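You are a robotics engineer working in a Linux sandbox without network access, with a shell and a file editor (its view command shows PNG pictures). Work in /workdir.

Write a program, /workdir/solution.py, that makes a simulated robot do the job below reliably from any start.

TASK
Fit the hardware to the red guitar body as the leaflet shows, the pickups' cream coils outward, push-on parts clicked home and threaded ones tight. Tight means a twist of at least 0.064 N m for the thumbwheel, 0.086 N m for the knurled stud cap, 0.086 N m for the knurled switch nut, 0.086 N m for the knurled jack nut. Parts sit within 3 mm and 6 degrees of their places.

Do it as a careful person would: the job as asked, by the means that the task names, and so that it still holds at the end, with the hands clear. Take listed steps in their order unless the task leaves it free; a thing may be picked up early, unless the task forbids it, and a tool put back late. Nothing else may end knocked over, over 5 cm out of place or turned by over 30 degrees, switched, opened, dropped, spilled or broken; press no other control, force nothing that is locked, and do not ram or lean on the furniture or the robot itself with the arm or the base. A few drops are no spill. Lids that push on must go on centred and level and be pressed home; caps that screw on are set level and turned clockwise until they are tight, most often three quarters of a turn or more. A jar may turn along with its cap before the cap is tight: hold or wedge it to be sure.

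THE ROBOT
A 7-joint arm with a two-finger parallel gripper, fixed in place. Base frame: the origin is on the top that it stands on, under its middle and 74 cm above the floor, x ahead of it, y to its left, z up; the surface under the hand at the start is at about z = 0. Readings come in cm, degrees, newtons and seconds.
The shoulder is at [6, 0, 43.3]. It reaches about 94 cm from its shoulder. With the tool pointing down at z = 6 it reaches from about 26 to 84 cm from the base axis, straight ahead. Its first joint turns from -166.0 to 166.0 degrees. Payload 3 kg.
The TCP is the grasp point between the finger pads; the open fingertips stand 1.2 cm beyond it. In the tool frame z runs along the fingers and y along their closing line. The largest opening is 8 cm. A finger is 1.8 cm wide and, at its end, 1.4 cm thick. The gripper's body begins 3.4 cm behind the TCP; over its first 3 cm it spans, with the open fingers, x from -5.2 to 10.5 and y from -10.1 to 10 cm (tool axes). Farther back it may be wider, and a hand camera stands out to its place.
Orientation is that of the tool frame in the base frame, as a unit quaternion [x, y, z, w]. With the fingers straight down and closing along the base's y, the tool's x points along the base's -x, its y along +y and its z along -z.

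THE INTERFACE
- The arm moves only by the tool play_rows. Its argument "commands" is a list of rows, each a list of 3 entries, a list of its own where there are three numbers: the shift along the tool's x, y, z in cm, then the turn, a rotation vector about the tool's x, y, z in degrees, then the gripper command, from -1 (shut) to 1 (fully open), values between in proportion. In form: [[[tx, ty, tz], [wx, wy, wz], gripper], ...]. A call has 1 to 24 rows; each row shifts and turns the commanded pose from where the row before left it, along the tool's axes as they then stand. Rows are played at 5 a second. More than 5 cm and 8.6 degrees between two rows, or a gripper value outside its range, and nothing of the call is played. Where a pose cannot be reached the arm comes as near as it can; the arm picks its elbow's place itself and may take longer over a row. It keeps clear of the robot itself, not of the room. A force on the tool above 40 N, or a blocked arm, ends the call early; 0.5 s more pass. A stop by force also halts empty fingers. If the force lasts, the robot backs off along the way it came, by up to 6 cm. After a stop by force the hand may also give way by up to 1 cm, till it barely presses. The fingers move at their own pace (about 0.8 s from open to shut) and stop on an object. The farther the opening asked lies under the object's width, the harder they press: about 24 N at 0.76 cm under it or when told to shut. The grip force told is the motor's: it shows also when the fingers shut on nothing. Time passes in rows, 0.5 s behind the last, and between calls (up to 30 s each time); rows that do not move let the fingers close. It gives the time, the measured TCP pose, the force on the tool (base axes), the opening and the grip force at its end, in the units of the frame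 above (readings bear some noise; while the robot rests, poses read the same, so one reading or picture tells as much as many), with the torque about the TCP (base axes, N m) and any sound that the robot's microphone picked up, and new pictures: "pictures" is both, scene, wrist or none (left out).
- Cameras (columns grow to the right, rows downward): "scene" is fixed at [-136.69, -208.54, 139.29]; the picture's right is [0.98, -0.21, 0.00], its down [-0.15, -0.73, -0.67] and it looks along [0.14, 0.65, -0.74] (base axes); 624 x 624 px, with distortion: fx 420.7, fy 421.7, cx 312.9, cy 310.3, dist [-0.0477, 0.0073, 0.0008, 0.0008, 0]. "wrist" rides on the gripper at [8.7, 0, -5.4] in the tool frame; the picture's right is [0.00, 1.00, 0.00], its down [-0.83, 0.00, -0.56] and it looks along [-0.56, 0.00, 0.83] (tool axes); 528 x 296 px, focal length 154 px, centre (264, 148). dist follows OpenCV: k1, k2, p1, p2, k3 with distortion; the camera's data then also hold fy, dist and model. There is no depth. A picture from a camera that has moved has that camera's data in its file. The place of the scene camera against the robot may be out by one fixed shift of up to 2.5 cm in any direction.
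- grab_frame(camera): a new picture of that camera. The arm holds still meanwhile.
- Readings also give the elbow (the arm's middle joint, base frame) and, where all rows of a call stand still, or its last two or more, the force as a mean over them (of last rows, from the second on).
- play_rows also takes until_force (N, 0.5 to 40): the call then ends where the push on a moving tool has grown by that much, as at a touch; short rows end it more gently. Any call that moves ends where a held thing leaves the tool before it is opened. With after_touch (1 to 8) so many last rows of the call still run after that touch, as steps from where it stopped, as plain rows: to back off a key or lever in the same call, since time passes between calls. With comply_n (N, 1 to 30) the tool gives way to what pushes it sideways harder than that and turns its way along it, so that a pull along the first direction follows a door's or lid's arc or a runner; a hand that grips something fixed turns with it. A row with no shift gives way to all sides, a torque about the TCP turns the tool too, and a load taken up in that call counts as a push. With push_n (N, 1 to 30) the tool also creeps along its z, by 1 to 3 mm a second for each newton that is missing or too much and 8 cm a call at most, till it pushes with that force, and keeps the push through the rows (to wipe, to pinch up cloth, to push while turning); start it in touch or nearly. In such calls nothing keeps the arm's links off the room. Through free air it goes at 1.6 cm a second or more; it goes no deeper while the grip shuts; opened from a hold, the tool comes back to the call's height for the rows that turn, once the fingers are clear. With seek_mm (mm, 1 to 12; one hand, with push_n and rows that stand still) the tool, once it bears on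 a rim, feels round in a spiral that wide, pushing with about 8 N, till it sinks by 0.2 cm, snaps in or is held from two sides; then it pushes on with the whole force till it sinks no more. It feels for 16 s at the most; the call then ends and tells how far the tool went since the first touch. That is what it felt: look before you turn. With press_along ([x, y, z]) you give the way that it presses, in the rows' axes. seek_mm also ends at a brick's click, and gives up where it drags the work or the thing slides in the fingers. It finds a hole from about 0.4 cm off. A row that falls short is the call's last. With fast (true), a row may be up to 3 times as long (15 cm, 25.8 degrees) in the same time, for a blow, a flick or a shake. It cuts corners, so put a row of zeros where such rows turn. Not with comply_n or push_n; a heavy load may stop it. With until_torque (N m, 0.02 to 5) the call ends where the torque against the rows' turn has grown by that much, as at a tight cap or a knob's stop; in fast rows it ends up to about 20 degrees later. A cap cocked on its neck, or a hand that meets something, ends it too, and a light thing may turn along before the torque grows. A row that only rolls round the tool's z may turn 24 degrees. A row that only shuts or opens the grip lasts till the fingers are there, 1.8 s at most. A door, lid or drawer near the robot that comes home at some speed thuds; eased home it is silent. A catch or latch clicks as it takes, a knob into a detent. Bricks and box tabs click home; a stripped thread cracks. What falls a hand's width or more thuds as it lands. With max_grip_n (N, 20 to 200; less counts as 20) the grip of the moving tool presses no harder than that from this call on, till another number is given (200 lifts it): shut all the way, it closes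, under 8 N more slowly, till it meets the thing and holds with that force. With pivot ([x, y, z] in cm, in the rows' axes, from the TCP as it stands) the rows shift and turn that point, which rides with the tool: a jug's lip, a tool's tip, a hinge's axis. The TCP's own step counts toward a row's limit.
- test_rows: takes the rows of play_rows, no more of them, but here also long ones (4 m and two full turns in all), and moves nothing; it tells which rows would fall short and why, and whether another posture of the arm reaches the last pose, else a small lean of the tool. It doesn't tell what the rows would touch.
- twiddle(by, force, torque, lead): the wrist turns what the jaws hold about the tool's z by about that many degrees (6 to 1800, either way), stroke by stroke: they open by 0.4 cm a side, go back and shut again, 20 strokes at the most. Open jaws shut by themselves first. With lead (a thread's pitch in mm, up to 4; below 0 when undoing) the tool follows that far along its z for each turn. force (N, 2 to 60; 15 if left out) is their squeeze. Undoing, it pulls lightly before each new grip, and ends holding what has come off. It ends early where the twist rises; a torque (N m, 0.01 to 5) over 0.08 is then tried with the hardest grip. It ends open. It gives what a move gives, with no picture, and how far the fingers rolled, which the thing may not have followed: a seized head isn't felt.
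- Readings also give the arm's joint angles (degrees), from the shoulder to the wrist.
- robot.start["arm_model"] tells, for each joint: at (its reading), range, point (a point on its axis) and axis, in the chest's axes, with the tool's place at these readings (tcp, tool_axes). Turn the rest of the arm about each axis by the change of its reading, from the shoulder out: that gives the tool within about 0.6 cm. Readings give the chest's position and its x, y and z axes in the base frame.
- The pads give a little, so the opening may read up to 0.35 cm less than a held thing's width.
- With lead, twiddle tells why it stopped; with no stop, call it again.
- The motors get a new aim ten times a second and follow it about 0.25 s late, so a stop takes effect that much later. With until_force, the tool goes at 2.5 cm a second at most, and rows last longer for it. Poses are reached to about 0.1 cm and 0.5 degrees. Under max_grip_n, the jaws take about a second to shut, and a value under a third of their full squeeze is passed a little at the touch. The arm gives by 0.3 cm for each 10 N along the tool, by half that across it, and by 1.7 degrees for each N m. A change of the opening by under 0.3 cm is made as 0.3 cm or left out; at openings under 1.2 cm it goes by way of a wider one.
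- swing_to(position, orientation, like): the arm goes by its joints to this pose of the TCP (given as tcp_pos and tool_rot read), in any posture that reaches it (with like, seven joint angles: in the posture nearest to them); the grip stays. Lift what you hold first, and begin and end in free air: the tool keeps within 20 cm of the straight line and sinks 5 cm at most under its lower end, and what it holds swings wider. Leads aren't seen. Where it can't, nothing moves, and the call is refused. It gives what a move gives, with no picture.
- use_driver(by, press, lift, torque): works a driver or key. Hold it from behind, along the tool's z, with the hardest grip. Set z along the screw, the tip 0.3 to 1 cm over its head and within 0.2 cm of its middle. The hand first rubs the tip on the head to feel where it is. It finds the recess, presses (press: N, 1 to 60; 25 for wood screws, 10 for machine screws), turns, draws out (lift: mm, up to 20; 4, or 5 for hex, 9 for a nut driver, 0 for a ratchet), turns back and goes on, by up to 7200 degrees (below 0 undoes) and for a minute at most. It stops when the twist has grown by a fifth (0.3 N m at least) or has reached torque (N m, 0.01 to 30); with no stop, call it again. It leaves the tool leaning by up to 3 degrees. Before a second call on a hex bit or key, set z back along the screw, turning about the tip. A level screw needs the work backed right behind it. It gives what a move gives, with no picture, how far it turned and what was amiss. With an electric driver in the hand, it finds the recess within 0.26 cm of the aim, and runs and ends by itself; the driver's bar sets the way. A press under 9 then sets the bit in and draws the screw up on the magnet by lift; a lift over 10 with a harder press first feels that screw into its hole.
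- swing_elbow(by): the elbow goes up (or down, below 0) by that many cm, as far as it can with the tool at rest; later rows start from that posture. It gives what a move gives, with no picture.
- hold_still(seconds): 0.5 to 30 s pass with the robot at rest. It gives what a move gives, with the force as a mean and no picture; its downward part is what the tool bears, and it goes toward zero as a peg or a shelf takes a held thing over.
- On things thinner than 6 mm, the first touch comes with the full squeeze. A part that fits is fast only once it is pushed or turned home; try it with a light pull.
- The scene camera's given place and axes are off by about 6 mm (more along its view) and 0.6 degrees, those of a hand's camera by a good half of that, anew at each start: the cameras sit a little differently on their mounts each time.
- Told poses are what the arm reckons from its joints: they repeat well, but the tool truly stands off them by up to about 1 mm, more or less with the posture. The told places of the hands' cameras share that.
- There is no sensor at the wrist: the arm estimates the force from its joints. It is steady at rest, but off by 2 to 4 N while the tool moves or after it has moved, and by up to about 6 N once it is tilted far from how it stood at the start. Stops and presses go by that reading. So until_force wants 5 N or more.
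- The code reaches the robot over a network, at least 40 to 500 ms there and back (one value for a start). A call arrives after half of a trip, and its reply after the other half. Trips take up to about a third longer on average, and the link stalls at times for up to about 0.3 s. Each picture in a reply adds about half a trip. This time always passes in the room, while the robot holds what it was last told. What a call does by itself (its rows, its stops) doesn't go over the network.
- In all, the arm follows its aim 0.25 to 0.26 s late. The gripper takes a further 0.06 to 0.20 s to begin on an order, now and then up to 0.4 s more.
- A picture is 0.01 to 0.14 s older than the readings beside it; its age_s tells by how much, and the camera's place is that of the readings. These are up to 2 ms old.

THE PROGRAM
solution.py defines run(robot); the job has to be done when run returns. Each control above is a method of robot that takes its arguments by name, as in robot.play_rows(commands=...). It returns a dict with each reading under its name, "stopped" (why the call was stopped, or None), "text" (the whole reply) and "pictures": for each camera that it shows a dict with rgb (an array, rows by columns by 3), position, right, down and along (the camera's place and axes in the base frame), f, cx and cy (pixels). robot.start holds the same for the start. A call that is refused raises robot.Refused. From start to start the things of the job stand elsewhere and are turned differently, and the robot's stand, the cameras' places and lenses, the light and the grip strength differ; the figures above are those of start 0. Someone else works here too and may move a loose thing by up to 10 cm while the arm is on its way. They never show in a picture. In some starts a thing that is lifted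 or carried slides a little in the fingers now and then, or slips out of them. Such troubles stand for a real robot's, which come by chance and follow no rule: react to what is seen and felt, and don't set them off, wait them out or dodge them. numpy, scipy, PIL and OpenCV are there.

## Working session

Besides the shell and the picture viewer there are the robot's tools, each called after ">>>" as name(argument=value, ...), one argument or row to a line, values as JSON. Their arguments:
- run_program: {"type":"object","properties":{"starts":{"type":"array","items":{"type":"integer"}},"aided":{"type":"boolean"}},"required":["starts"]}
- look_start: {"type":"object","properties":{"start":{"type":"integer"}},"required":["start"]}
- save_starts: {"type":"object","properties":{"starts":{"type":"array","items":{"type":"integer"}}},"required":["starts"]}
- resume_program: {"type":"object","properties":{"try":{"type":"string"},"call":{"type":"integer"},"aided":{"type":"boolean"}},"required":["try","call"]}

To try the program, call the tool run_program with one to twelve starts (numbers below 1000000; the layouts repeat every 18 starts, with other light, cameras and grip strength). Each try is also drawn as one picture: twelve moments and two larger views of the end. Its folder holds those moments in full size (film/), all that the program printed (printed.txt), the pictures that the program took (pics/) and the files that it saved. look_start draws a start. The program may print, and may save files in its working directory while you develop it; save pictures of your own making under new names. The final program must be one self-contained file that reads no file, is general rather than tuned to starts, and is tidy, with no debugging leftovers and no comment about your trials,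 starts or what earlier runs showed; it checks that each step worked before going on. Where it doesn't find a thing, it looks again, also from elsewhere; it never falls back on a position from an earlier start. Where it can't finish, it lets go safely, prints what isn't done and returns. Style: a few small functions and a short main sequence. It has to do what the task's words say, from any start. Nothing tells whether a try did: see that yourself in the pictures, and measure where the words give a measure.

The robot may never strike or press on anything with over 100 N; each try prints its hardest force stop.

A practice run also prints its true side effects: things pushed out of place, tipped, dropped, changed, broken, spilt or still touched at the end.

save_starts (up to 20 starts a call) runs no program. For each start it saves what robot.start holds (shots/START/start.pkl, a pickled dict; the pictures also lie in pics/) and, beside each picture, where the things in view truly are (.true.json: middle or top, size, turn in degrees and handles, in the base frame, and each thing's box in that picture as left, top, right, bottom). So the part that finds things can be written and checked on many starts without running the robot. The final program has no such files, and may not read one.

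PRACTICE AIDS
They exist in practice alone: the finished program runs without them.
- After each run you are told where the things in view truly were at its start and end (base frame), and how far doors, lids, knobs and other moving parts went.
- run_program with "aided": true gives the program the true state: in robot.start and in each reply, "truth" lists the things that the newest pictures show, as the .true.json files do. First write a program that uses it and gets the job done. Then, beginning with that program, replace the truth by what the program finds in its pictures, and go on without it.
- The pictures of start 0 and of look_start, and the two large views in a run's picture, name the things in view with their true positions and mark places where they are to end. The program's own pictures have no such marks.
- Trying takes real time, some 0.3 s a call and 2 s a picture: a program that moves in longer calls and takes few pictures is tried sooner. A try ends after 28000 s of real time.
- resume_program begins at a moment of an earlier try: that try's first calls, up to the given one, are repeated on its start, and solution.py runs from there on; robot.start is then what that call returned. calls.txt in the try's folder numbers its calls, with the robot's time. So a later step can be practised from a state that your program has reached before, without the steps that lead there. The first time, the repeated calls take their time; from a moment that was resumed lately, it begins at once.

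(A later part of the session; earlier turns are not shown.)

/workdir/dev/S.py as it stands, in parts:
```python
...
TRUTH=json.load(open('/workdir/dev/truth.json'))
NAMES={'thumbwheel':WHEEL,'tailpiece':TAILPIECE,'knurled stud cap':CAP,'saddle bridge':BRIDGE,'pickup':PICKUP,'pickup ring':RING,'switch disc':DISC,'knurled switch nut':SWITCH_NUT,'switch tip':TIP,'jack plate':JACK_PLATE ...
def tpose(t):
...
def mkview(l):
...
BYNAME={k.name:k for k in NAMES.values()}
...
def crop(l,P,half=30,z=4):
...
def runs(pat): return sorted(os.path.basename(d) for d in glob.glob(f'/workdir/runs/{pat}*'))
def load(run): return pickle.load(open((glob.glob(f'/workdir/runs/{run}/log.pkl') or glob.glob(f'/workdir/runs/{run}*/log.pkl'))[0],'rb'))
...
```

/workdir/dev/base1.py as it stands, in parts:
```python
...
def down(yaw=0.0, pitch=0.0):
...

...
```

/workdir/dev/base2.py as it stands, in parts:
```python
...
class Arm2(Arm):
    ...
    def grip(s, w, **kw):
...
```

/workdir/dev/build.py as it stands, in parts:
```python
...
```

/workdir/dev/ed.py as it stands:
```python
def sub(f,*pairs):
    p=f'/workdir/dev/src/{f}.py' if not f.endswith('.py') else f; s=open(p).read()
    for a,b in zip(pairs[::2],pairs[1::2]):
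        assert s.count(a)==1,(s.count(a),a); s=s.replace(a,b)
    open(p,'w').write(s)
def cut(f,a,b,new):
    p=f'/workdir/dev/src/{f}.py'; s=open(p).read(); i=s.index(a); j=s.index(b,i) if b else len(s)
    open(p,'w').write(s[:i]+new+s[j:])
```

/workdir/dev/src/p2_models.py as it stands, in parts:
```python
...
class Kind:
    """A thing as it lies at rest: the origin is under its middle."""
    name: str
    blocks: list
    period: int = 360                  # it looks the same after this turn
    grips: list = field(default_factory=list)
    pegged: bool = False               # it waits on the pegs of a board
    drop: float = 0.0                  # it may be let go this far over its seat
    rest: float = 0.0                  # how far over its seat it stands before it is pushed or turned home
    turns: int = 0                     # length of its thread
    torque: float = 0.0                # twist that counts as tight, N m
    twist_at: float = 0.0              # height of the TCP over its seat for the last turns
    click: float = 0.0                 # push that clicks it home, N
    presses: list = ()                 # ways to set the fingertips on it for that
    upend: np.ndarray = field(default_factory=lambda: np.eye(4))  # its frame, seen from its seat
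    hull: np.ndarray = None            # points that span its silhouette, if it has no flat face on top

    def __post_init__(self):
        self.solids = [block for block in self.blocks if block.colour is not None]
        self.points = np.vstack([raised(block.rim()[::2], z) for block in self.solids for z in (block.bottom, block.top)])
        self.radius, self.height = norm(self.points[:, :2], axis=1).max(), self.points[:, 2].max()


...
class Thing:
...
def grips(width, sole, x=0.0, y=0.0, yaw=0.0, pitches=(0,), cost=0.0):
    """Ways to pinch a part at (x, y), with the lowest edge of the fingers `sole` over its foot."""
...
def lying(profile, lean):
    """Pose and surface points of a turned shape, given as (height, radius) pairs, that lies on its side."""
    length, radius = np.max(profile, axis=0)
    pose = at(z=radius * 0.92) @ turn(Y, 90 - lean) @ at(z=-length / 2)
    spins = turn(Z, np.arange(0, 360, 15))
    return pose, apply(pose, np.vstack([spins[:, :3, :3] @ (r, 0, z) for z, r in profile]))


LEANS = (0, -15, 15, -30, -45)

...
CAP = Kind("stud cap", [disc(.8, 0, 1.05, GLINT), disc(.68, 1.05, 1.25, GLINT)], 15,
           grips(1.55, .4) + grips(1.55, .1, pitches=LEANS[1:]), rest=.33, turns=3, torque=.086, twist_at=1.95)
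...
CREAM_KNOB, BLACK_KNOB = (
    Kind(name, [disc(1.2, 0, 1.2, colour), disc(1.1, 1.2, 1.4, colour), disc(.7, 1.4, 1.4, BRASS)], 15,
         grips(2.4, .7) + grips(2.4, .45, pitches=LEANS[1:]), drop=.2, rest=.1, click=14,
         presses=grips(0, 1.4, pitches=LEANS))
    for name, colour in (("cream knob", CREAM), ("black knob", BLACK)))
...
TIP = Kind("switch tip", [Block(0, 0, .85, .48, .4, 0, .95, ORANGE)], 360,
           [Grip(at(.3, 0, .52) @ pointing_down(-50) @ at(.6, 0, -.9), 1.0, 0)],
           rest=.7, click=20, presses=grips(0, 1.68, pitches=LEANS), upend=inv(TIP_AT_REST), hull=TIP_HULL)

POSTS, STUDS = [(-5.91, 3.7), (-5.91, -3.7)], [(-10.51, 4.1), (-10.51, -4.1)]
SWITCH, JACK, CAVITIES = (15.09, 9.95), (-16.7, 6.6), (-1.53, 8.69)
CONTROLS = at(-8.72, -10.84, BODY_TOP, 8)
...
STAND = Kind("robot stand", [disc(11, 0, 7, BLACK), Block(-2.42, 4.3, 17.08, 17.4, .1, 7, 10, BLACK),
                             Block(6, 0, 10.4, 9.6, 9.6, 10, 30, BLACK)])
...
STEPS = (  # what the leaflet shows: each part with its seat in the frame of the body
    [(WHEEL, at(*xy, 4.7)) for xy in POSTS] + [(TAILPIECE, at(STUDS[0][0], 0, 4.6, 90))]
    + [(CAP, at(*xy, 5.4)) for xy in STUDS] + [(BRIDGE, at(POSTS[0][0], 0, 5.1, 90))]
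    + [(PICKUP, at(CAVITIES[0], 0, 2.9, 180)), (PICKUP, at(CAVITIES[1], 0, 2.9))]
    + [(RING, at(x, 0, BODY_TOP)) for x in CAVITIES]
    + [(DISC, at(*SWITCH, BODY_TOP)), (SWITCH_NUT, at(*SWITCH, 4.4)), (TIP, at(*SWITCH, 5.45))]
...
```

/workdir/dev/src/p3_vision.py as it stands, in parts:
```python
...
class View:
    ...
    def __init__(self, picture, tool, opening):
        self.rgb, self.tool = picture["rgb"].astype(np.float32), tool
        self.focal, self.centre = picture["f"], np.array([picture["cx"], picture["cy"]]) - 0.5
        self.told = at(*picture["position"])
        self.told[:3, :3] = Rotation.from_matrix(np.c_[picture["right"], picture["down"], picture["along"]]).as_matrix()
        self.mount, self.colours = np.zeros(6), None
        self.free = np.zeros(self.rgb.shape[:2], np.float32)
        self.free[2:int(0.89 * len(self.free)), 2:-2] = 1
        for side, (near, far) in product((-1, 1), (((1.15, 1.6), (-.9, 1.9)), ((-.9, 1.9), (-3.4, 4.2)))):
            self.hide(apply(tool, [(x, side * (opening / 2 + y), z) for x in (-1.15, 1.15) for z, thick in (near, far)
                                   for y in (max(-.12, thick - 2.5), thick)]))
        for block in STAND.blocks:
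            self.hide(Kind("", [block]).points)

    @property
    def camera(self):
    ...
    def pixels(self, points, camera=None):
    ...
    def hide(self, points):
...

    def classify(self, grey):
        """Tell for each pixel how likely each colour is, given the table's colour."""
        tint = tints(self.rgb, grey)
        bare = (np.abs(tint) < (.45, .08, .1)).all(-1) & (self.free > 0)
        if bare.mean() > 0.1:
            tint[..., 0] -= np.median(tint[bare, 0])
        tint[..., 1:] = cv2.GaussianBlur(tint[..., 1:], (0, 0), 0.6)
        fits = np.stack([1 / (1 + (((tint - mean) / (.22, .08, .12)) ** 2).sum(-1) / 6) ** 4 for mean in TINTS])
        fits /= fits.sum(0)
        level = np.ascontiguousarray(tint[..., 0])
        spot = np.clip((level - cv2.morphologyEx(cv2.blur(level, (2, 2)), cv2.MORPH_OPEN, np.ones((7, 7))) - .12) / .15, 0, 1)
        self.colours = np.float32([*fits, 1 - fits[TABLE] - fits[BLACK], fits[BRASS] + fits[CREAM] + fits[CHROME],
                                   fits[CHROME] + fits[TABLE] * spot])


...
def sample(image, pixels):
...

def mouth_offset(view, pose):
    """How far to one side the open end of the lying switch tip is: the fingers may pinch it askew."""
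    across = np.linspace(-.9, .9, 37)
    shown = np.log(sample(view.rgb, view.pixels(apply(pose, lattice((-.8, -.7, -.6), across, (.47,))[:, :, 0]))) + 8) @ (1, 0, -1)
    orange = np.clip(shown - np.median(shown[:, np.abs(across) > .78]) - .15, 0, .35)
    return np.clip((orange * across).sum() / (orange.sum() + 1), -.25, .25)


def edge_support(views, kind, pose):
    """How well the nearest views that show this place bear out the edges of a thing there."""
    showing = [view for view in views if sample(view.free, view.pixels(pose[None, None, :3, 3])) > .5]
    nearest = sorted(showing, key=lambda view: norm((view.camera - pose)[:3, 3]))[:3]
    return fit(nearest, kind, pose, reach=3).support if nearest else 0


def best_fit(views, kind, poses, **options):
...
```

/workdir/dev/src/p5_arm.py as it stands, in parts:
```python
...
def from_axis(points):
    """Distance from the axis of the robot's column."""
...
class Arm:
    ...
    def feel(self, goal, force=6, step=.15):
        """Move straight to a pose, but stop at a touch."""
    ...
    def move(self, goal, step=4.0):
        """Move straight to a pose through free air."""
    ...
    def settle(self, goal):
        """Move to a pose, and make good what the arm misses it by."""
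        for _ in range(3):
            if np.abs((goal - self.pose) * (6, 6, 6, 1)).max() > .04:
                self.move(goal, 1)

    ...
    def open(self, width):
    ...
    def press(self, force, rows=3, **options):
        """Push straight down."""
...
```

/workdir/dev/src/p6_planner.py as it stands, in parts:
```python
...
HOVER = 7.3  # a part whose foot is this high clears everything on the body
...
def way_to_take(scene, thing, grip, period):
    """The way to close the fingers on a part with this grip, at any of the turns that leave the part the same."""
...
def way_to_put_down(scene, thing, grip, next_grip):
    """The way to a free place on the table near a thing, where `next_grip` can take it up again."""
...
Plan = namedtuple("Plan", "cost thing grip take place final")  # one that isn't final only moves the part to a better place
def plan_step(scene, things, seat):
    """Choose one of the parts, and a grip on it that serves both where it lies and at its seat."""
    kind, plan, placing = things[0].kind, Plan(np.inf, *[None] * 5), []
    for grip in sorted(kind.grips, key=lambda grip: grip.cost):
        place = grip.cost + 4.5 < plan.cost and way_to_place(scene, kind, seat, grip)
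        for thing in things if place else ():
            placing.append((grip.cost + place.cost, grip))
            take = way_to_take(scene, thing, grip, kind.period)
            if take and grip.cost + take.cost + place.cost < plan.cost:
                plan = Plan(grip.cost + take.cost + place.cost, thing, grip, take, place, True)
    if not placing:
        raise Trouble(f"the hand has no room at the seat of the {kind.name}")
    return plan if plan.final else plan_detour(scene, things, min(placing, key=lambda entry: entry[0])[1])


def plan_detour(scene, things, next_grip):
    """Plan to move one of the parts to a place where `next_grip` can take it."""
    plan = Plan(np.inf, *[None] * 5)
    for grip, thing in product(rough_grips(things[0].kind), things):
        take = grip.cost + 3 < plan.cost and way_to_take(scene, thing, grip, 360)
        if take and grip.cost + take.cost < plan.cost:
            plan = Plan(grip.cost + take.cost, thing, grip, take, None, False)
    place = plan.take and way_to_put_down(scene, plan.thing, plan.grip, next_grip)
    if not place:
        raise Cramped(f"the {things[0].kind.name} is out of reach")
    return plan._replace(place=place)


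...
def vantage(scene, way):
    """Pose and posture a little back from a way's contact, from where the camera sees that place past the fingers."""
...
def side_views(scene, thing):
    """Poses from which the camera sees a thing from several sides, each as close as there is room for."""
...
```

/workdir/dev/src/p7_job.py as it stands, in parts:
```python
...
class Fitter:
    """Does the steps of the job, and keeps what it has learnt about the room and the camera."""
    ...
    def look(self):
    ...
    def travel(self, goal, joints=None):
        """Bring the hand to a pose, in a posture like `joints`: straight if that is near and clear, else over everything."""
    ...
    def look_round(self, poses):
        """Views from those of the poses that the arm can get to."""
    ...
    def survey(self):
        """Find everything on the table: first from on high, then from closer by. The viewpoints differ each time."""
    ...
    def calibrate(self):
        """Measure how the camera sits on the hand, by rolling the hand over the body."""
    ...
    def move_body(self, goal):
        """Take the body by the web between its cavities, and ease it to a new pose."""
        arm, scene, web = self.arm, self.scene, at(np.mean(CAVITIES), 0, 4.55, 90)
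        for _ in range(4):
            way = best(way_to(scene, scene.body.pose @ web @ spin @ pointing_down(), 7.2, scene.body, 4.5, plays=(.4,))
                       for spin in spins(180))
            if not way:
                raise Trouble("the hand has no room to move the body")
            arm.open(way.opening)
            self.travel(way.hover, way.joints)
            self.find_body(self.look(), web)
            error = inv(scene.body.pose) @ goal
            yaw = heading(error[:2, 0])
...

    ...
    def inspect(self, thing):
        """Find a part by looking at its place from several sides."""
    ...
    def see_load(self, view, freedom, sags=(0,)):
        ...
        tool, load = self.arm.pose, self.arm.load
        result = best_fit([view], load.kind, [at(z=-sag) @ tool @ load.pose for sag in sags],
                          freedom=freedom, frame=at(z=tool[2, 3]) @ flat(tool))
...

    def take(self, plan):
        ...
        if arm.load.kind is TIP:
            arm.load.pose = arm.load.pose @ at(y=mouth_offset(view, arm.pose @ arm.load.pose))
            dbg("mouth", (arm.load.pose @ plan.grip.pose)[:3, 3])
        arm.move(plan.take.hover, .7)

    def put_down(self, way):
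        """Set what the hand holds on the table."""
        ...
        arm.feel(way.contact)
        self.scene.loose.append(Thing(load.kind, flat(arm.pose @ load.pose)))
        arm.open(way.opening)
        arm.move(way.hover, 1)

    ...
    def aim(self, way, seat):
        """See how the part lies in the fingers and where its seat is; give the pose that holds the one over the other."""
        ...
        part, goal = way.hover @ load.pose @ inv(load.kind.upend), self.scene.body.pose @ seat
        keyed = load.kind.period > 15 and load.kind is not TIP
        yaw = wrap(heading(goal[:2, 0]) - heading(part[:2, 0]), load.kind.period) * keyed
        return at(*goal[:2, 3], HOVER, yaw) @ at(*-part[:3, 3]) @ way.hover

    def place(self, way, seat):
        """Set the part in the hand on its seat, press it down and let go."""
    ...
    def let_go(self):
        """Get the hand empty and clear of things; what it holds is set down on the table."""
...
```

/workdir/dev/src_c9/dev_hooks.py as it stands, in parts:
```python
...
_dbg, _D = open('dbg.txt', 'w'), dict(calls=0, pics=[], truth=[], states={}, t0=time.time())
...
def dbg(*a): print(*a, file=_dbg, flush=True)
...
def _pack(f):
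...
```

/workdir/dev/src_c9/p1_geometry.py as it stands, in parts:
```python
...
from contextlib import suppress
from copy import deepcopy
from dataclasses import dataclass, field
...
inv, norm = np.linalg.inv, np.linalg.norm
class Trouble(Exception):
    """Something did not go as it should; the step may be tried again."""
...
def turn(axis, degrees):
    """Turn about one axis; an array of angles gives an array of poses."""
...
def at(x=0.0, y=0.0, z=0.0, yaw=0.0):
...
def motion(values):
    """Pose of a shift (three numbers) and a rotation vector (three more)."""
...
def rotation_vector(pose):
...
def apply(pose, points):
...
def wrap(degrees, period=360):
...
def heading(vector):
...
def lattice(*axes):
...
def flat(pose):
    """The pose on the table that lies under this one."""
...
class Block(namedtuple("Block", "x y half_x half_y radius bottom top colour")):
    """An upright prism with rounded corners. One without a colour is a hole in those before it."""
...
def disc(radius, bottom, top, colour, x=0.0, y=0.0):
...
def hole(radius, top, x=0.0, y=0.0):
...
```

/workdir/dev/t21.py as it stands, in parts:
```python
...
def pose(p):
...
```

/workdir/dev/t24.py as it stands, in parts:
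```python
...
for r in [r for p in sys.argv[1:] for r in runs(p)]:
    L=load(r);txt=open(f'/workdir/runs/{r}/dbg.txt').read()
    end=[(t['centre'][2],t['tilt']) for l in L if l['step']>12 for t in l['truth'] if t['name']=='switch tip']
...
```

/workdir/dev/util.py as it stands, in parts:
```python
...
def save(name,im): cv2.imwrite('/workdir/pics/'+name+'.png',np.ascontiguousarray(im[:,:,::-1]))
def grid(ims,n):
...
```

```bash
cd /workdir/dev; cat > e.py <<'EOF'
from ed import *
sub('p2_models','SWITCH, JACK, CAVITIES = (15.09, 9.95)','SWITCH, JACK, CAVITIES = (15.08, 9.99)','rest=.7, click=20, presses','rest=.3, click=20, presses')
sub('p3_vision','''        for block in STAND.blocks:
            self.hide(Kind("", [block]).points)
''','''        self.past_fingers = self.free.copy()
        for block in STAND.blocks:
            self.hide(Kind("", [block]).points)
''','''    def classify(self''','''    def of_hand(self):
        """The same view for looking at what the fingers hold, which nothing else can hide."""
        view = copy(self)
        view.free = self.past_fingers
        return view

    def classify(self''')
cut('p3_vision','def mouth_offset(','def edge_support(','''def as_pinched(view, pose):
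    """The pose of the switch tip once the fingers have it: their pads lift it a little, and may hold it askew."""
    across = np.linspace(-.9, .9, 37)
    mouth = apply(pose, lattice((-.8, -.7, -.6), across, (.47,))[:, :, 0])
    shown = np.log(sample(view.rgb, view.pixels(mouth)) + 8) @ (1, 0, -1)
    orange = np.clip(shown - np.median(shown[:, np.abs(across) > .78]) - .15, 0, .35)
    aside = np.clip((orange * across).sum() / (orange.sum() + 1), -.2, .2)
    return pose @ at(.4, 0, .08, -heading((1.1, aside))) @ at(-.4)


''')
sub('p1_geometry','from copy import deepcopy','from copy import copy, deepcopy')
sub('p7_job','''            arm.load.pose = arm.load.pose @ at(y=mouth_offset(view, arm.pose @ arm.load.pose))
            dbg("mouth", (arm.load.pose @ plan.grip.pose)[:3, 3])
''','''            arm.load.pose = inv(arm.pose) @ as_pinched(view, arm.pose @ arm.load.pose)
            dbg("mouth", rotation_vector(arm.load.pose @ plan.grip.pose))
''','result = best_fit([view], load.kind, [at(z=-sag)','result = best_fit([view.of_hand()], load.kind, [at(z=-sag)',
'''        keyed = load.kind.period > 15 and load.kind is not TIP
        yaw = wrap(heading(goal[:2, 0]) - heading(part[:2, 0]), load.kind.period) * keyed
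        return at(*goal[:2, 3], HOVER, yaw) @ at(*-part[:3, 3]) @ way.hover
''','''        if load.kind is TIP:
            righting = motion([0, 0, 0, *np.degrees(np.cross(part[:3, 2], (0, 0, 1)))])
        else:
            righting = at(yaw=wrap(heading(goal[:2, 0]) - heading(part[:2, 0]), load.kind.period) * (load.kind.period > 15))
        return at(*goal[:2, 3], HOVER) @ righting @ at(*-part[:3, 3]) @ way.hover
''')
cut('p7_job','''        for _ in range(3):
            self.travel(lookout''','''        arm.open(way.opening)
        arm.move(hover, 1)

    def over_seat''','''        for _ in range(1 if kind is TIP else 3):  # a miss cocks the tip in the fingers, and so would feeling about
            self.travel(lookout, way.joints)
            hover = self.aim(way, seat)
            contact = at(z=-descent) @ hover
            arm.settle(hover)
            arm.feel(at(z=0 if dropped else -.6) @ contact)
            dbg("touch", kind.name, bool(arm.stopped), dropped, (arm.pose - contact)[:3, 3])
            if kind is TIP:
                arm.press(kind.click, 9)
                dbg("pressed", arm.clicks, (arm.pose - contact)[:3, 3])
            elif arm.pose[2, 3] > contact[2, 3] + .28:
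                arm.press(9, seek_mm=3)
                dbg("sought", (arm.pose - contact)[:3, 3])
            if arm.clicks or arm.pose[2, 3] < contact[2, 3] + .28:
                break
            arm.move(hover, 1)
        else:
            raise Trouble(f"the {kind.name} does not go onto its seat")
        if not dropped and not arm.clicks:
            arm.press(kind.click or 5, 9 if kind.click else 3)
            dbg("pressed", arm.clicks, (arm.pose - contact)[:3, 3])
''')
EOF
python e.py; cat f.sh; cat t23.py; python t23.py 040 2>&1 | cut -c1-250 | head -50
```

```text
#!/bin/bash
sed 's/ spread \[[^]]*\]//; s/stops so far.*//; s/stopped in row/row/; s/the force on the tool changed.*/F/; s/the twist at the wrist rose.*for/TORQ/; s/play_rows/rows/; s/fingers rolled/rolled/; s/ tilt 0$//' | cut -c1-${1:-190}
from S import *
import sys
# moves of loose parts that lay on the table and were not in the hand
for r in [r for p in sys.argv[1:] for r in runs(p)]:
    try: L=load(r)
    except Exception: continue
    known={};out=[]
    for i,l in enumerate(L):
        for t in l['truth']:
            k=NAMES.get(t['name'])
            if k is None or k in(BOARD,LEAFLET,BODY): continue
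            c=np.array(t['centre']);ks=known.setdefault(k,[])
            n=sum(kk is k for kk,_ in STEPS)
            if any(norm(c-x)<.6 for x in ks): continue
            held=norm(c-l['tcp'])<7 and l['load']
            if held: continue
            if len(ks)>=n and c[2]<3.9 or (t.get('tilt') or 0)>12 and k is not TIP: out.append(f"{k.name}@step{l['step']}({STEPS[min(l['step'],19)][0].name}) {c} tilt {t.get('tilt')} from {min(ks,key=lambda x:norm(x-c)) if ks else ''}")
            ks.append(c)
    print(r,'; '.join(out))
040_start20 
040_start23 stud cap@step4(stud cap) [ 9.7 33.1  0.6] tilt 0 from [ 4.5 28.3  0.6]; pickup@step7(pickup) [ 55.1 -49.    1.2] tilt 0 from [ 57.6 -35.3   1.2]
040_start26 switch tip@step12(switch tip) [ -7.9 -39.8   0.5] tilt 85 from [  0.9 -52.    0.5]
040_start31 
040_start33 switch tip@step12(switch tip) [ 22.  -27.9   0.5] tilt 85 from [ 25.8 -14.9   0.5]; black knob@step17(black knob) [ 31.9 -27.5   1.5] tilt 0 from [ 15.2 -36.7   0.7]
040_start34 stud cap@step3(stud cap) [26.4 25.2  0.6] tilt 0 from [20.9 22.2  0.6]; stud cap@step3(stud cap) [24.9 38.   0.6] tilt 0 from [26.4 25.2  0.6]; black knob@step17(black knob) [ 53.4 -28.8   1.2] tilt 90 from [ 27.8 -43.5   0.7]
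040_start35 pickup@step7(pickup) [ 13.  -40.    1.2] tilt 0 from [ 23.2 -14.6   1.2]; switch tip@step12(switch tip) [ 42.8 -30.4   0.5] tilt 85 from [ 36.6 -29.8   0.5]
040_start39 tailpiece@step2(tailpiece) [ 4.1 44.   0.7] tilt 0 from [ 3.1 30.   0.7]; switch tip@step12(switch tip) [ 16.2 -36.9   0.5] tilt 85 from [ 19.4 -45.6   0.5]; switch tip@step12(switch tip) [27.8 34.5  0.5] tilt 85 from [22.9  1.8  4.7]
040_start42 stud cap@step3(stud cap) [31.2 21.2  0.6] tilt 0 from [25.4 17.2  0.6]; stud cap@step4(stud cap) [25.1 23.4  0.6] tilt 180 from [25.4 17.2  0.6]; stud cap@step4(stud cap) [31.1 26.   0.6] tilt 180 from [31.2 21.2  0.6]; stud cap@step4(stu
040_start50 pickup@step6(pickup) [ -5.  -39.9   1.2] tilt 0 from [-10.9 -16.4   1.2]; pickup@step7(pickup) [-17.1 -34.    1.2] tilt 0 from [ -5.  -39.9   1.2]; switch tip@step12(switch tip) [ -2.1 -40.    0.5] tilt 85 from [ 17.  -41.7   0.5]
```

```bash
cd /workdir/runs; awk '/==== step 3 /,0' 040_start42/dbg.txt | grep -v '^  \. ' | grep -v '^found\|^$\|^twist' | cut -c1-190 | head -120
```

```text
==== step 3 stud cap call 269 real 585
again stud cap 1 1.5 support 0.53 moved [0.11 0.2  0.  ] | off [0.04 0.  ] foot 0.00 yaw -0.0 tilt 0
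plan stud cap 0 6.0 True [25.44 17.2   1.6 ] [-0. -0. -1.] 2.65
again stud cap 1 1.26 support 0.61 moved [5.8  3.99 0.  ] | off [ 0.04 -0.  ] foot 0.00 yaw -0.0 tilt 0
plan stud cap False 5.6 True [31.24 21.2   1.6 ] [-0.  0. -1.] 2.65
again stud cap 1 1.55 support 0.54 moved [-0.02 -0.01  0.  ] | off [ 0.02 -0.02] foot 0.00 yaw -0.0 tilt 0
plan stud cap True 5.6 True [31.24 21.2   1.6 ] [-0.  0. -1.] 2.65
held 1 [-0.03 -0.    0.  ] [-0.  0. -0.] support 0.58 | off [0.01 0.07] foot 0.00 yaw -0.0 tilt 0
held 3 [ 0.02 -0.    0.04] [-0.    0.62 -0.  ] support 0.64 | off [0.03 0.01] foot -0.03 yaw -0.0 tilt 0
body [-0.02 -0.01] -0.0 [-0.01  0.03 -0.02] support 0.72
touch stud cap True False [-0.05 -0.02 -0.  ]
pressed 0 [-0.05 -0.02 -0.01]
body [-0.04 -0.02] -0.01 [-0.11  0.01  0.12] support 0.64
body [ 0.02 -0.  ] 0.02 [-0.04  0.04 -0.05] support 0.76
seated stud cap [0.03 0.06 0.19] 0.0 support 0.54 like 0.51 | off [0.06 0.01] foot 0.00 yaw -0.0 tilt 0
check True
==== step 4 stud cap call 337 real 692
body [-0.05  0.01] 0.01 [-0.07  0.    0.08] support 0.66
body to go [ 2.   -2.45] -26.075114291526067
body [ 0.18 -0.16] -0.02 [ 0.01 -0.01  1.06] support 0.67
body to go [0.33 0.03] -1.599964911806606
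again stud cap 1 0.77 support 0.38 moved [ 0.05 -0.08  0.  ] | off [0.28 0.12] foot 0.00 yaw -0.0 tilt 0
plan stud cap 0 12.4 False [16.9  18.61  1.57] [-0.73  0.3  -0.62] 7.9
again stud cap 1 0.71 support 0.27 moved [-0.22 -0.06  0.  ] | off [0.06 0.06] foot 0.00 yaw -0.0 tilt 0
again stud cap 4 0.92 support 0.35 moved [-0.26 -0.07  0.  ] | off [0.02 0.06] foot 0.00 yaw -0.0 tilt 0
aslant 0.93 support 0.36 [15.23 16.04 -0.06] [0.09 0.03 1.  ] | off [-0.02  0.06] foot -0.06 yaw -0.0 tilt 0
plan stud cap False 12.4 False [16.63 18.54  1.57] [-0.73  0.3  -0.62] 7.9
again stud cap 1 0.98 support 0.49 moved [-0.05 -0.06  0.  ] | off [-0.03 -0.  ] foot 0.00 yaw -0.0 tilt 0
plan stud cap True 12.4 False [16.63 18.54  1.57] [-0.73  0.3  -0.62] 7.9
held 1 [ 0.09 -0.01  0.  ] [-0. -0. -0.] support 0.28 | off [ 0.01 -0.01] foot 0.00 yaw 0.0 tilt 0
TROUBLE the stud cap slipped out of the fingers
==== step 4 stud cap call 404 real 780
body [-0.03  0.04] 0.03 [-0.02  0.01  0.03] support 0.71
seated stud cap [ 0.04  0.16 -0.44] -0.0 support 0.28 like 0.34 | off [-7.45  3.46] foot 0.00 yaw -0.0 tilt 0
survey [0.22 0.18 0.43 0.48 0.35 0.27] 17 16 body [29.88 -9.94] -114.8 boards [array([46.52, 25.54]), array([ 43.63, -45.15])]
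again stud cap 5 1.22 support 0.28 moved [-0.11  0.05  0.  ] | off [-0.08  0.05] foot 0.00 yaw -0.0 tilt 180
aslant 1.47 support 0.5 [25.08 23.44  0.14] [ 0.01 -0.01  1.  ] | off [-0.01  0.04] foot 0.14 yaw -0.0 tilt 180
again stud cap 1 1.46 support 0.5 moved [ 0.02 -0.   -0.  ] | off [0.01 0.04] foot 0.14 yaw -0.0 tilt 180
plan stud cap 0 6.1 True [25.12 23.43  1.74] [-0.01  0.01 -1.  ] 2.65
again stud cap 1 1.53 support 0.56 moved [-0.01 -0.    0.  ] | off [-0.    0.03] foot 0.14 yaw -0.0 tilt 180
plan stud cap True 6.1 True [25.12 23.43  1.74] [-0.01  0.01 -1.  ] 2.65
held 1 [0.08 0.   0.  ] [-0. -0. -0.] support 0.5 | off [0.08 0.08] foot 0.14 yaw -0.0 tilt 180
held 3 [-0.01 -0.    0.  ] [ 0.   -0.21 -0.  ] support 0.49 | off [ 0.05 -0.03] foot 0.15 yaw -0.0 tilt 180
body [0.08 0.02] 0.02 [-0.06  0.05  0.08] support 0.73
touch stud cap True False [0.08 0.02 0.49]
sought [ 0.12 -0.32  0.46]
held 3 [-0.01  0.    0.01] [-0.   -0.45  0.  ] support 0.5 | off [ 0.08 -0.04] foot 0.15 yaw -0.0 tilt 180
body [0.04 0.  ] 0.01 [-0.05  0.04 -0.08] support 0.74
touch stud cap True False [ 0.08 -0.01  0.51]
sought [ 0.16 -0.29  0.46]
held 3 [-0.04 -0.   -0.04] [ 0.   -1.24  0.  ] support 0.51 | off [ 0.06 -0.02] foot 0.07 yaw -0.0 tilt 180
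body [-0.04 -0.02] 0.03 [-0.03  0.04  0.07] support 0.75
touch stud cap True False [ 0.07 -0.05  0.44]
sought [0.34 0.06 0.43]
TROUBLE the stud cap does not go onto its seat
==== step 4 stud cap call 542 real 968
body [-0.    0.02] 0.05 [-0.05  0.03 -0.02] support 0.73
seated stud cap [ 0.04  0.14 -0.39] 0.0 support 0.26 like 0.31 
survey [0.22 0.18 0.43 0.48 0.35 0.27] 19 16 body [29.87 -9.93] -114.8 boards [array([46.51, 25.56]), array([ 43.65, -45.14])]
again stud cap 5 1.14 support 0.19 moved [-0.02 -0.    0.  ] 
aslant 1.48 support 0.52 [30.91 25.99  0.15] [0.02 0.   1.  ] 
again stud cap 1 1.52 support 0.57 moved [ 0.01 -0.01 -0.  ] 
plan stud cap 0 5.9 True [30.95 25.98  1.75] [-0.02 -0.   -1.  ] 2.65
again stud cap 1 1.49 support 0.53 moved [ 0.01 -0.01 -0.  ] 
plan stud cap True 5.9 True [30.95 25.98  1.75] [-0.02 -0.   -1.  ] 2.65
held 1 [ 0.1 -0.   0. ] [-0.  0.  0.] support 0.47 | off [-0.03 -0.02] foot 0.15 yaw -0.0 tilt 179
held 3 [-0.05 -0.   -0.02] [-0.   -1.41  0.  ] support 0.5 | off [ 0.09 -0.02] foot 0.13 yaw -0.0 tilt 180
body [0.11 0.01] 0.02 [-0.05  0.02 -0.09] support 0.76
touch stud cap True False [-0.01  0.06  0.48]
sought [ 0.28 -0.02  0.47]
held 3 [ 0.   -0.    0.03] [ 0.    0.14 -0.  ] support 0.49 | off [ 0.14 -0.04] foot 0.11 yaw -0.0 tilt 179
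body [ 0. -0.] 0.02 [-0.04  0.04  0.07] support 0.74
touch stud cap True False [-0.07 -0.1   0.53]
sought [ 0.21 -0.07  0.5 ]
held 3 [-0.03 -0.   -0.06] [ 0. -1. -0.] support 0.49 | off [0.05 0.02] foot 0.11 yaw -0.0 tilt 180
body [0.01 0.  ] 0.02 [-0.02  0.02 -0.03] support 0.78
touch stud cap True False [ 0.02 -0.05  0.43]
sought [ 0.31 -0.05  0.44]
TROUBLE the stud cap does not go onto its seat
==== step 4 stud cap call 695 real 1181
body [-0.04  0.01] 0.03 [-0.05  0.03  0.09] support 0.74
seated stud cap [ 0.04  0.14 -0.39] -0.0 support 0.25 like 0.33 | off [-7.47  3.45] foot 0.00 yaw -0.0 tilt 0
survey [0.22 0.18 0.43 0.48 0.35 0.27] 18 16 body [29.88 -9.91] -114.8 boards [array([46.48, 25.57]), array([ 43.68, -45.11])]
again stud cap 5 1.15 support 0.2 moved [-0.04  0.04  0.  ] | off [-0.01  0.04] foot 0.00 yaw -0.0 tilt 180
aslant 1.48 support 0.51 [31.09 26.    0.13] [ 0.   -0.01  1.  ] | off [-0.01 -0.  ] foot 0.13 yaw -0.0 tilt 180
again stud cap 1 1.49 support 0.51 moved [-0.01 -0.01 -0.  ] | off [-0.02 -0.01] foot 0.13 yaw -0.0 tilt 180
plan stud cap 0 5.9 True [31.08 25.98  1.73] [-0.    0.01 -1.  ] 2.65
again stud cap 1 1.49 support 0.53 moved [-0.12  0.03 -0.13] | off [-0.14  0.03] foot 0.00 yaw -0.0 tilt 180
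plan stud cap False 5.9 True [30.96 26.03  1.6 ] [-0.  0. -1.] 2.65
again stud cap 1 1.42 support 0.48 moved [-0.01 -0.02  0.  ] | off [-0.15  0.01] foot 0.00 yaw -0.0 tilt 180
plan stud cap True 5.9 True [30.96 26.03  1.6 ] [-0.  0. -1.] 2.65
held 1 [-0.08 -0.01  0.  ] [0. 0. 0.] support 0.49 | off [-0.22 -0.02] foot 0.00 yaw 0.0 tilt 177
held 3 [ 0.02 -0.    0.  ] [0.   0.76 0.  ] support 0.53 | off [-0.19  0.1 ] foot 0.04 yaw 0.0 tilt 177
body [ 0.13 -0.  ] 0.01 [-0.04  0.04 -0.06] support 0.74
touch stud cap True False [ 0.   -0.05  0.31]
sought [ 0.24 -0.1   0.28]
held 3 [ 0.03 -0.    0.05] [0.   1.14 0.  ] support 0.44 | off [-0.14  0.09] foot -0.03 yaw 0.0 tilt 178
body [-0.01 -0.01] 0.03 [-0.03  0.05 -0.02] support 0.77
touch stud cap True False [0.03 0.02 0.27]
pressed 0 [0.04 0.03 0.25]
body [-0.05  0.01] 0.02 [-0.12 -0.    0.15] support 0.75
TROUBLE something is in the way of the fingers
==== step 4 stud cap call 851 real 1355
body [0.01 0.  ] 0.02 [-0.05  0.02 -0.08] support 0.75
seated stud cap [-0.02  0.11 -0.27] 0.0 support 0.37 like 0.25 | off [-0.56  0.35] foot 0.10 yaw -0.0 tilt 127
survey [0.22 0.18 0.43 0.48 0.35 0.27] 17 15 body [29.89 -9.9 ] -114.8 boards [array([46.49, 25.58]), array([ 43.67, -45.11])]
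TROUBLE the stud cap is not in sight
==== step 4 stud cap call 917 real 1429
body [ 0.07 -0.02] 0.02 [-0.07  0.04 -0.04] support 0.75
seated stud cap [ 0.13 -0.01 -0.02] 0.0 support 0.2 like 0.15 | off [-0.57  0.33] foot 0.10 yaw -0.0 tilt 127
survey [0.22 0.18 0.43 0.48 0.35 0.27] 19 16 body [29.89 -9.9 ] -114.7 boards [array([46.5 , 25.61]), array([ 43.71, -45.11])]
again stud cap 5 0.34 support 0.15 moved [ 0.06 -0.21  0.  ] 
aslant 0.38 support 0.18 [ 21.22 -87.94   0.26] [ 0.07 -0.08  0.99] 
TROUBLE the stud cap is not where it was
end
real 1545 cpu 250
```

```bash
cd /workdir/dev; cat > t32.py <<'EOF'
# every slip: where the hand was, what it did, and where the part came to lie
from S import *
import sys,re
np.set_printoptions(precision=1,suppress=True,linewidth=200)
for r in [r for p in sys.argv[1:] for r in runs(p)]:
    try: L=load(r);lines=open(f'/workdir/runs/{r}/dbg.txt').read().split('\n')
    except Exception: continue
    for i,x in enumerate(lines):
        if x.startswith('TROUBLE') and 'slipped' in x:
            name=x[12:x.index(' slipped')];kind=BYNAME[name]
            calls=[y for y in lines[:i] if re.match(r'  \. \d',y)][-2:]
            pic=int([y for y in lines[:i] if y.startswith('  . pic')][-1].split()[-1])
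            c=[re.match(r'  \. (\d+) t([\d.]+) (\w+) (\d*) ?(\{.*?\})? *\[(.*?)\] F.* w ([\d.]+)',y) for y in calls]
            tp=[l for l in L[:pic+1] if l['by'][-1]=='take'][-1]
            tt=float([re.match(r'  \. \d+ t([\d.]+)',y)[1] for y in lines[:lines.index(f'  . pic {[k for k,l in enumerate(L) if l is tp][0]}')] if re.match(r'  \. \d',y)][-1])
            before=[np.array(t['centre']) for l in L[:pic+1] for t in l['truth'] if NAMES.get(t['name']) is kind]
            after=[(t['centre'],t.get('tilt')) for l in L[pic+1:pic+32] for t in l['truth'] if NAMES.get(t['name']) is kind and not l['load'] and min([norm(b-t['centre']) for b in before],default=9)>.25]
            print(r[:3],r[9:],name,f"+{float(c[1][2])-tt:.1f}s",c[1][3],c[1][4],np.array(c[0][6].split(),float),'->',np.array(c[1][6].split(),float),'lies',after[:1])
EOF
python t32.py 03 040; grep -B8 'TROUBLE the stud cap slipped' ../runs/040_start42/dbg.txt | cut -c1-260
```

```text
  . 397 t961.3 play_rows 1  [20.22 17.04  4.59] F [-0.2, 2.0, -1.4] w 7.88 g 0.0 q [ 31  37  -1 150  58  48  -9]  
  . 398 t964.7 play_rows 13 {'until_force': 8} [16.62 18.55  1.51] F [-0.9, 1.8, -1.0] w 7.88 g 0.1 q [ 32  44   3 149  67  43 -14]  
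  . 399 t966.6 play_rows 3 {'max_grip_n': 200} [16.62 18.56  1.52] F [-1.8, 0.7, -0.6] w 1.47 g 44.2 q [ 32  44   3 149  67  43 -13]  
  . pic 55
held 1 [ 0.09 -0.01  0.  ] [-0. -0. -0.] support 0.28 | off [ 0.01 -0.01] foot 0.00 yaw 0.0 tilt 0
  . 402 t970.6 play_rows 8  [20.19 16.98  4.58] F [-0.8, 1.8, -1.0] w 1.47 g 43.9 q [ 31  37  -1 150  58  48  -9]  
  . 403 t972.0 play_rows 2  [20.19 16.97 10.01] F [-0.7, 1.6, -2.1] w 1.47 g 44.4 q [ 32  25  -3 156  53  51  -3]  
  . 404 t973.8 swing_to   [22.51 25.18  9.73] F [-0.1, 1.5, -1.7] w 0.0 g 32.3 q [ 49  32  -3 136  24  62   3] the held thing left the tool; the commanded pose is now the measured one heard: thud
TROUBLE the stud cap slipped out of the fingersTraceback (most recent call last):
  File "/workdir/dev/t32.py", line 14, in <module>
    tp=[l for l in L[:pic+1] if l['by'][-1]=='take'][-1]
       ~~~~~~~~~~~~~~~~~~~~~~~~~~~~~~~~~~~~~~~~~~~~~^^^^
IndexError: list index out of range
```

```bash
cd /workdir/dev; sed -i "s/tp=\[l for l in L\[:pic+1\] if l\['by'\]\[-1\]=='take'\]\[-1\]/tp=[l for l in L[:pic+1] if l['by'][-1] in('take','see_load','approach')][-1]/" t32.py; python t32.py 035 036 037 038 039 040; ls ../runs | grep -c '^03[5-9]\|^040'; grep -l 'slipped' ../runs/0{35,38,39,40}*/dbg.txt | wc -l
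```

```text
035 11 pickup +9.8s play_rows 5 [ 38.4 -32.4   2.6] -> [ 38.4 -32.5   4.9] lies [([33.1, 17.3, 4.1], 0)]
035 11 control plate +11.9s swing_to  [43.8 49.7  9.6] -> [40.3 42.6  8.8] lies [([37.5, 45.7, 1.2], 8)]
035 12 stud cap +6.5s play_rows 5 [15.  45.2  1.7] -> [15.  45.2  4.5] lies [([37.1, 22.9, 6.3], 0)]
035 12 pickup ring +12.8s swing_to  [ 44.1 -25.7   9.9] -> [45.9 -3.8  9.3] lies [([43.4, -0.7, 4.6], 0)]
035 12 black knob +14.7s swing_to  [39.9 -6.3 13.4] -> [41.1  0.9 13.4] lies [([41.0, -0.8, 5.0], 4)]
035 13 bridge +10.6s swing_to  [-0.8 36.3  9.9] -> [12.1 34.8  9.8] lies [([9.6, 35.6, 0.7], 0)]
035 13 pickup +8.8s play_rows 5 [ 17.6 -26.8   2.6] -> [ 17.7 -26.8   5. ] lies [([31.4, 3.3, 4.1], 0)]
035 15 bridge +9.2s swing_to  [ 7.8 39.3 10. ] -> [19.3 35.5  9.9] lies [([18.0, 36.5, 0.7], 0)]
035 15 black knob +12.0s swing_to  [ 27.8 -27.5   9.8] -> [37.1 -4.1  9.7] lies [([36.9, -5.3, 4.9], 0)]
038 11 pickup +5.3s swing_to  [ 38.4 -32.5  11.2] -> [ 38.4 -32.5  11.2] lies [([39.0, -32.4, 1.2], 0)]
039 27 switch tip +5.8s swing_to  [ 21.9 -31.    9.9] -> [ 22.8 -33.    8.8] lies [([19.6, -37.8, 0.5], 85)]
039 32 switch tip +7.0s swing_to  [ -2.1 -40.6  10.1] -> [ 17.2 -35.9   9.6] lies [([18.8, -38.1, 1.3], 85)]
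040 20 pickup +2.5s play_rows 5 [ 35.9 -40.4   2.6] -> [ 35.9 -40.3   5.4] lies []
040 20 pickup ring +15.2s play_rows 16 [34.6 11.9  8.8] -> [34.6 11.9  6.4] lies [([30.6, 11.9, 4.7], 0)]
040 20 jack plate +2.5s play_rows 5 [33.3 40.3  2.8] -> [33.2 40.3  5.7] lies [([37.3, 26.9, 4.3], 0)]
040 33 black knob +4.6s swing_to  [ 15.2 -36.7  10.3] -> [ 33.5 -25.1  10.4] lies [([31.9, -27.5, 1.5], 0)]
040 34 black knob +7.1s swing_to  [ 50.1 -24.7  20.8] -> [ 44.8 -11.   14.9] lies [([53.4, -28.8, 1.2], 90)]
040 39 switch tip +42.2s play_rows 9 [ 31.4 -15.3   7.5] -> [ 31.5 -15.4   7.1] lies [([22.9, 1.8, 4.7], 85)]
040 42 stud cap +7.2s swing_to  [20.2 17.  10. ] -> [22.5 25.2  9.7] lies [([25.1, 23.4, 0.6], 180)]
36
12
```

```bash
cd /workdir/dev; cat > t33.py <<'EOF'
from S import *
ims=[]
def add(r,name,cond,n,skip=0):
    L=load(r);c=[]
    for i,l in enumerate(L):
        for t in l['truth']:
            if t['name']==name and cond(t) and not l['load']: c.append((norm(mkview(l).camera[:3,3]-t['centre']),i,t))
    for d,i,t in sorted(c,key=lambda x:x[0])[skip:skip+n]:
        im=crop(L[i],t['centre'],21,4).copy();cv2.putText(im,f"{r[-2:]} {i} {d:.0f} {L[i]['by'][-1][:6]} {t['tilt']}",(2,12),0,.42,(0,255,0));ims.append(im)
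add('040_start42','knurled stud cap',lambda t:t['tilt']>170 and t['centre'][2]<1,14)
add('040_start42','knurled stud cap',lambda t:t['tilt']<10 and t['centre'][2]<1,4)
add('040_start34','knurled stud cap',lambda t:t['tilt']<10 and t['centre'][2]<1,3)
L=load('040_start34');c=[]
for i,l in enumerate(L):
    if l['step']==19:
        v=mkview(l);P=np.array([53.4,-28.8,1.2]);u=v.pixels(P)
        if 10<u[0]<518 and 10<u[1]<260: c.append((norm(v.camera[:3,3]-P),i))
for d,i in sorted(c)[:14:2]:
    im=crop(L[i],P,21,4).copy();cv2.putText(im,f"34 {i} {d:.0f}",(2,12),0,.42,(0,255,0));ims.append(im)
save('a',grid(ims,7))
EOF
python t33.py; awk '/TROUBLE the black knob slipped/,0' ../runs/040_start34/dbg.txt | grep -v '^  \. \|^body\|^seated\|^$' | cut -c1-150 | head -30
```

```text
TROUBLE the black knob slipped out of the fingers
==== step 17 black knob call 1139 real 1903
found black knob [  4.3 -19.6   0. ] 0.38  
found cream knob [ 10.5 -30.8   0. ] 0.54 
survey [-0.18  0.17 -0.12  0.07 -0.04  0.13] 18 2 body [29.57 -9.62] -115.9 boards [array([38.92, 24.58]), array([ 42.22, -42.43])]
again black knob 5 1.39 support 0.52 moved [ 0.02 -0.01  0.  ] | off [ 0.02 -0.01] foot 0.00 yaw -0.0 tilt 0
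aslant 1.43 support 0.56 [  4.34 -19.65   0.05] [-0.02  0.02  1.  ] | off [ 0.03 -0.03] foot 0.05 yaw -0.0 tilt 0
again black knob 1 1.35 support 0.51 moved [0.02 0.03 0.  ] | off [0.04 0.02] foot 0.00 yaw -0.0 tilt 0
plan black knob 0 7.8 True [  4.34 -19.58   1.9 ] [ 0.  0. -1.] 3.5
again black knob 1 1.27 support 0.52 moved [ 0.   -0.01  0.  ] | off [0.04 0.01] foot 0.00 yaw -0.0 tilt 0
plan black knob True 7.8 True [  4.34 -19.58   1.9 ] [ 0.  0. -1.] 3.5
held 1 [-0.07 -0.    0.  ] [0. 0. 0.] support 0.53 | off [-0.04  0.09] foot 0.00 yaw -0.0 tilt 0
held 3 [0.02 0.02 0.05] [0.   0.63 0.  ] support 0.67 | off [-0.07 -0.05] foot 0.06 yaw -0.0 tilt 0
touch black knob True False [0.01 0.04 0.68]
sought [ 0.03 -0.05 -0.13]
click touch [ 0.03 -0.04  0.05]
click 14.0 1 [ 0.02 -0.02  0.03]
check True
==== step 18 cream knob call 1266 real 2014
again cream knob 1 1.65 support 0.66 moved [0.1  0.13 0.  ] | off [-0.09  0.03] foot 0.00 yaw 0.0 tilt 0
plan cream knob 0 7.3 True [ 10.61 -30.67   1.9 ] [-0. -0. -1.] 3.5
again cream knob 1 1.6 support 0.62 moved [-0.   -0.01  0.  ] | off [-0.09  0.02] foot 0.00 yaw 0.0 tilt 0
plan cream knob True 7.3 True [ 10.61 -30.67   1.9 ] [-0. -0. -1.] 3.5
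held 1 [-0.11 -0.01  0.  ] [ 0. -0. -0.] support 0.56 | off [-0.16 -0.15] foot 0.00 yaw -0.0 tilt 0
held 3 [0.03 0.01 0.01] [-0.    0.79 -0.  ] support 0.65 | off [-0.08 -0.04] foot 0.01 yaw -0.0 tilt 0
touch cream knob True False [-0.03  0.06  0.7 ]
sought [ 0.02 -0.08 -0.13]
click touch [-0.   -0.01  0.03]
click 14.0 1 [-0.02  0.02  0.02]
check True
```

View /workdir/pics/a.png

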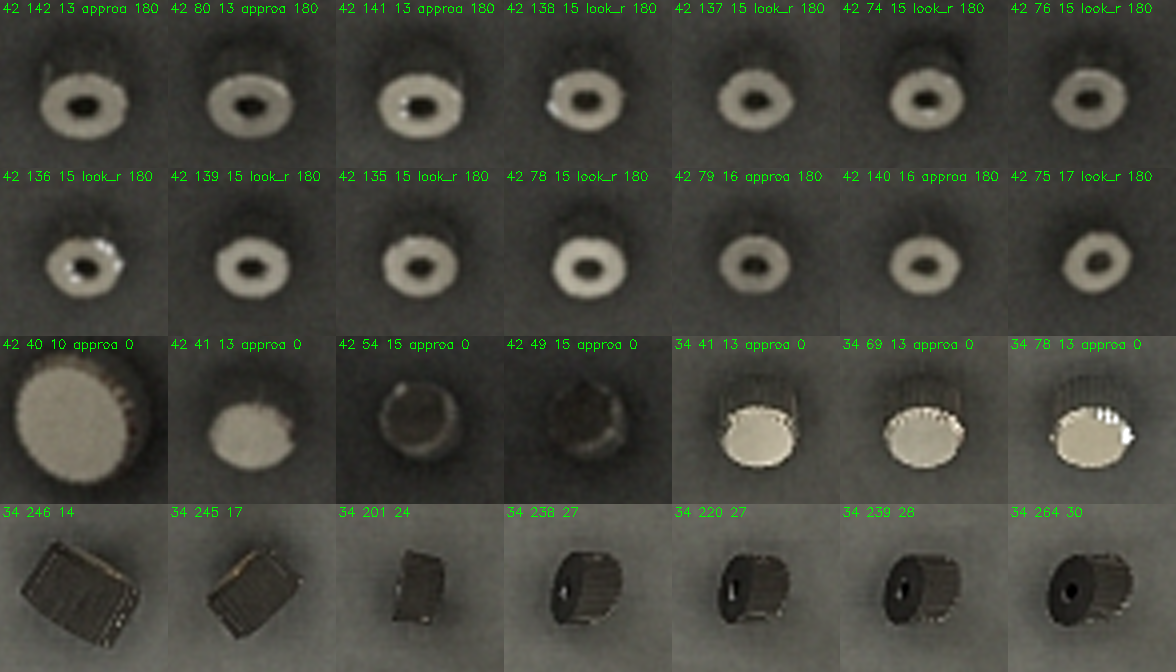

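```bash
cd /workdir/dev; cat > e.py <<'EOF'
from ed import *
sub('p2_models','''    hull: np.ndarray = None            # points that span its silhouette, if it has no flat face on top
''','''    hull: np.ndarray = None            # points that span its silhouette, if it has no flat face on top
    righted: "Kind" = None             # if it has fallen over: how it lies after a quarter turn that lifts its +x side
''','''    length, radius = np.max(profile, axis=0)
    pose = at(z=radius * 0.92) @ turn''','''    length, radius = np.max(profile, axis=0)
    pose = at(z=radius - length * np.radians(lean) / 4) @ turn''',
'''LEANS = (0, -15''','''def attitudes(kind):
    """The ways in which a cap or a knob may lie after a fall: upright, on its side or upside down."""
    def turning(middle):
        return [way for yaw, pitch in ((0, -50), (180, 30)) for way in grips(kind.grips[0].width, middle - .52, yaw=yaw, pitches=(pitch,))]

    radius, height, colour = kind.radius, kind.height, kind.blocks[0].colour
    on_side = Kind(kind.name, [Block(0, 0, height / 2, radius, .1, 0, 2 * radius, colour)], 360, turning(radius),
                   hull=lying([(0, radius), (height, radius)], 0)[1], righted=kind)
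    return kind, on_side, Kind(kind.name, [disc(radius, 0, height, colour), hole(.32, height)], 15, turning(height / 2), righted=on_side)


LEANS = (0, -15''','''POSTS, STUDS =''','''ATTITUDES = {kind.name: attitudes(kind) for kind in (CAP, CREAM_KNOB, BLACK_KNOB)}

POSTS, STUDS =''')
sub('p6_planner','''def plan_detour(''','''def plan_righting(scene, thing):
    """Plan to give a part that has fallen over most of a quarter turn; it falls the rest of the way."""
    kind = thing.kind
    tilt = at(z=kind.righted.height / 2 + .2) @ turn(Y, -80) @ at(z=-kind.height / 2)
    for grip in kind.grips:
        take = way_to_take(scene, thing, grip, kind.period)
        if place := take and way_to_put_down(scene, thing, grip._replace(pose=tilt @ grip.pose), kind.righted.grips[0]):
            return Plan(take.cost, thing, grip, take, place, False)
    return plan_detour(scene, [thing], kind.grips[0])


def plan_detour(''','''    kind, plan, placing = things[0].kind, Plan(np.inf, *[None] * 5), []
''','''    if fallen := [thing for thing in things if thing.kind.righted]:
        return plan_righting(scene, fallen[0])
    kind, plan, placing = things[0].kind, Plan(np.inf, *[None] * 5), []
''')
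sub('p7_job','''        self.scene.loose.append(Thing(load.kind, flat(arm.pose @ load.pose)))
''','''        middle = arm.pose @ load.pose @ at(z=load.kind.height / 2)
        self.scene.loose.append(Thing(middle[2, 2] < .5 and load.kind.righted or load.kind, flat(middle)))
''')
EOF
python e.py; cat > x_tumble.py <<'EOF'
def tumble(f, thing, as_kind):
    arm, scene = f.arm, f.scene
    plan = plan_step(scene, [Thing(as_kind, thing.pose)] if False else [thing], STEPS[3][1]) if False else None
    true_kind = thing.kind
    f.inspect(thing) if true_kind.righted is None else None
    thing.kind = as_kind
    plan = plan_righting(scene, thing)
    dbg('tumble', plan.take.contact[:3, 2], plan.place.contact[:3, 2], plan.place.contact[:3, 3])
    arm.open(plan.take.opening); f.travel(plan.take.hover, plan.take.joints)
    f.take(plan); f.put_down(plan.place)
    new = scene.loose[-1]; arm.open(8)
    f.look_round(side_views(scene, new)); dbg('now', new.pose[:3, 3], heading(new.pose[:2, 0]), [(t['centre'], t['tilt'], t['yaw']) for t in _D['truth'] if norm(np.array(t['centre'][:2]) - new.pose[:2, 3]) < 4])
    for grip in new.kind.grips:
        way = way_to_take(scene, new, grip, 360)
        if way:
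            arm.open(way.opening); f.travel(*vantage(scene, way)); f.look(); f.travel(way.hover, way.joints); f.look()
    return new
def run(robot):
    f = Fitter(robot); _D['fitter'] = f
    f.survey(); f.calibrate(); _D['states'][0] = _pack(f)
    for kind in (CAP, CREAM_KNOB, BLACK_KNOB):
        try:
            thing = max((t for t in f.scene.loose if t.kind is kind), key=lambda t: -abs(from_axis(t.pose[:3, 3]) - 48))
            tumble(f, thing, ATTITUDES[kind.name][2])
        except Trouble as t: dbg('TROUBLE', t); f.let_go()
    f.survey()
EOF
python build.py extra=x_tumble.py
```

```text
1705 lines
```

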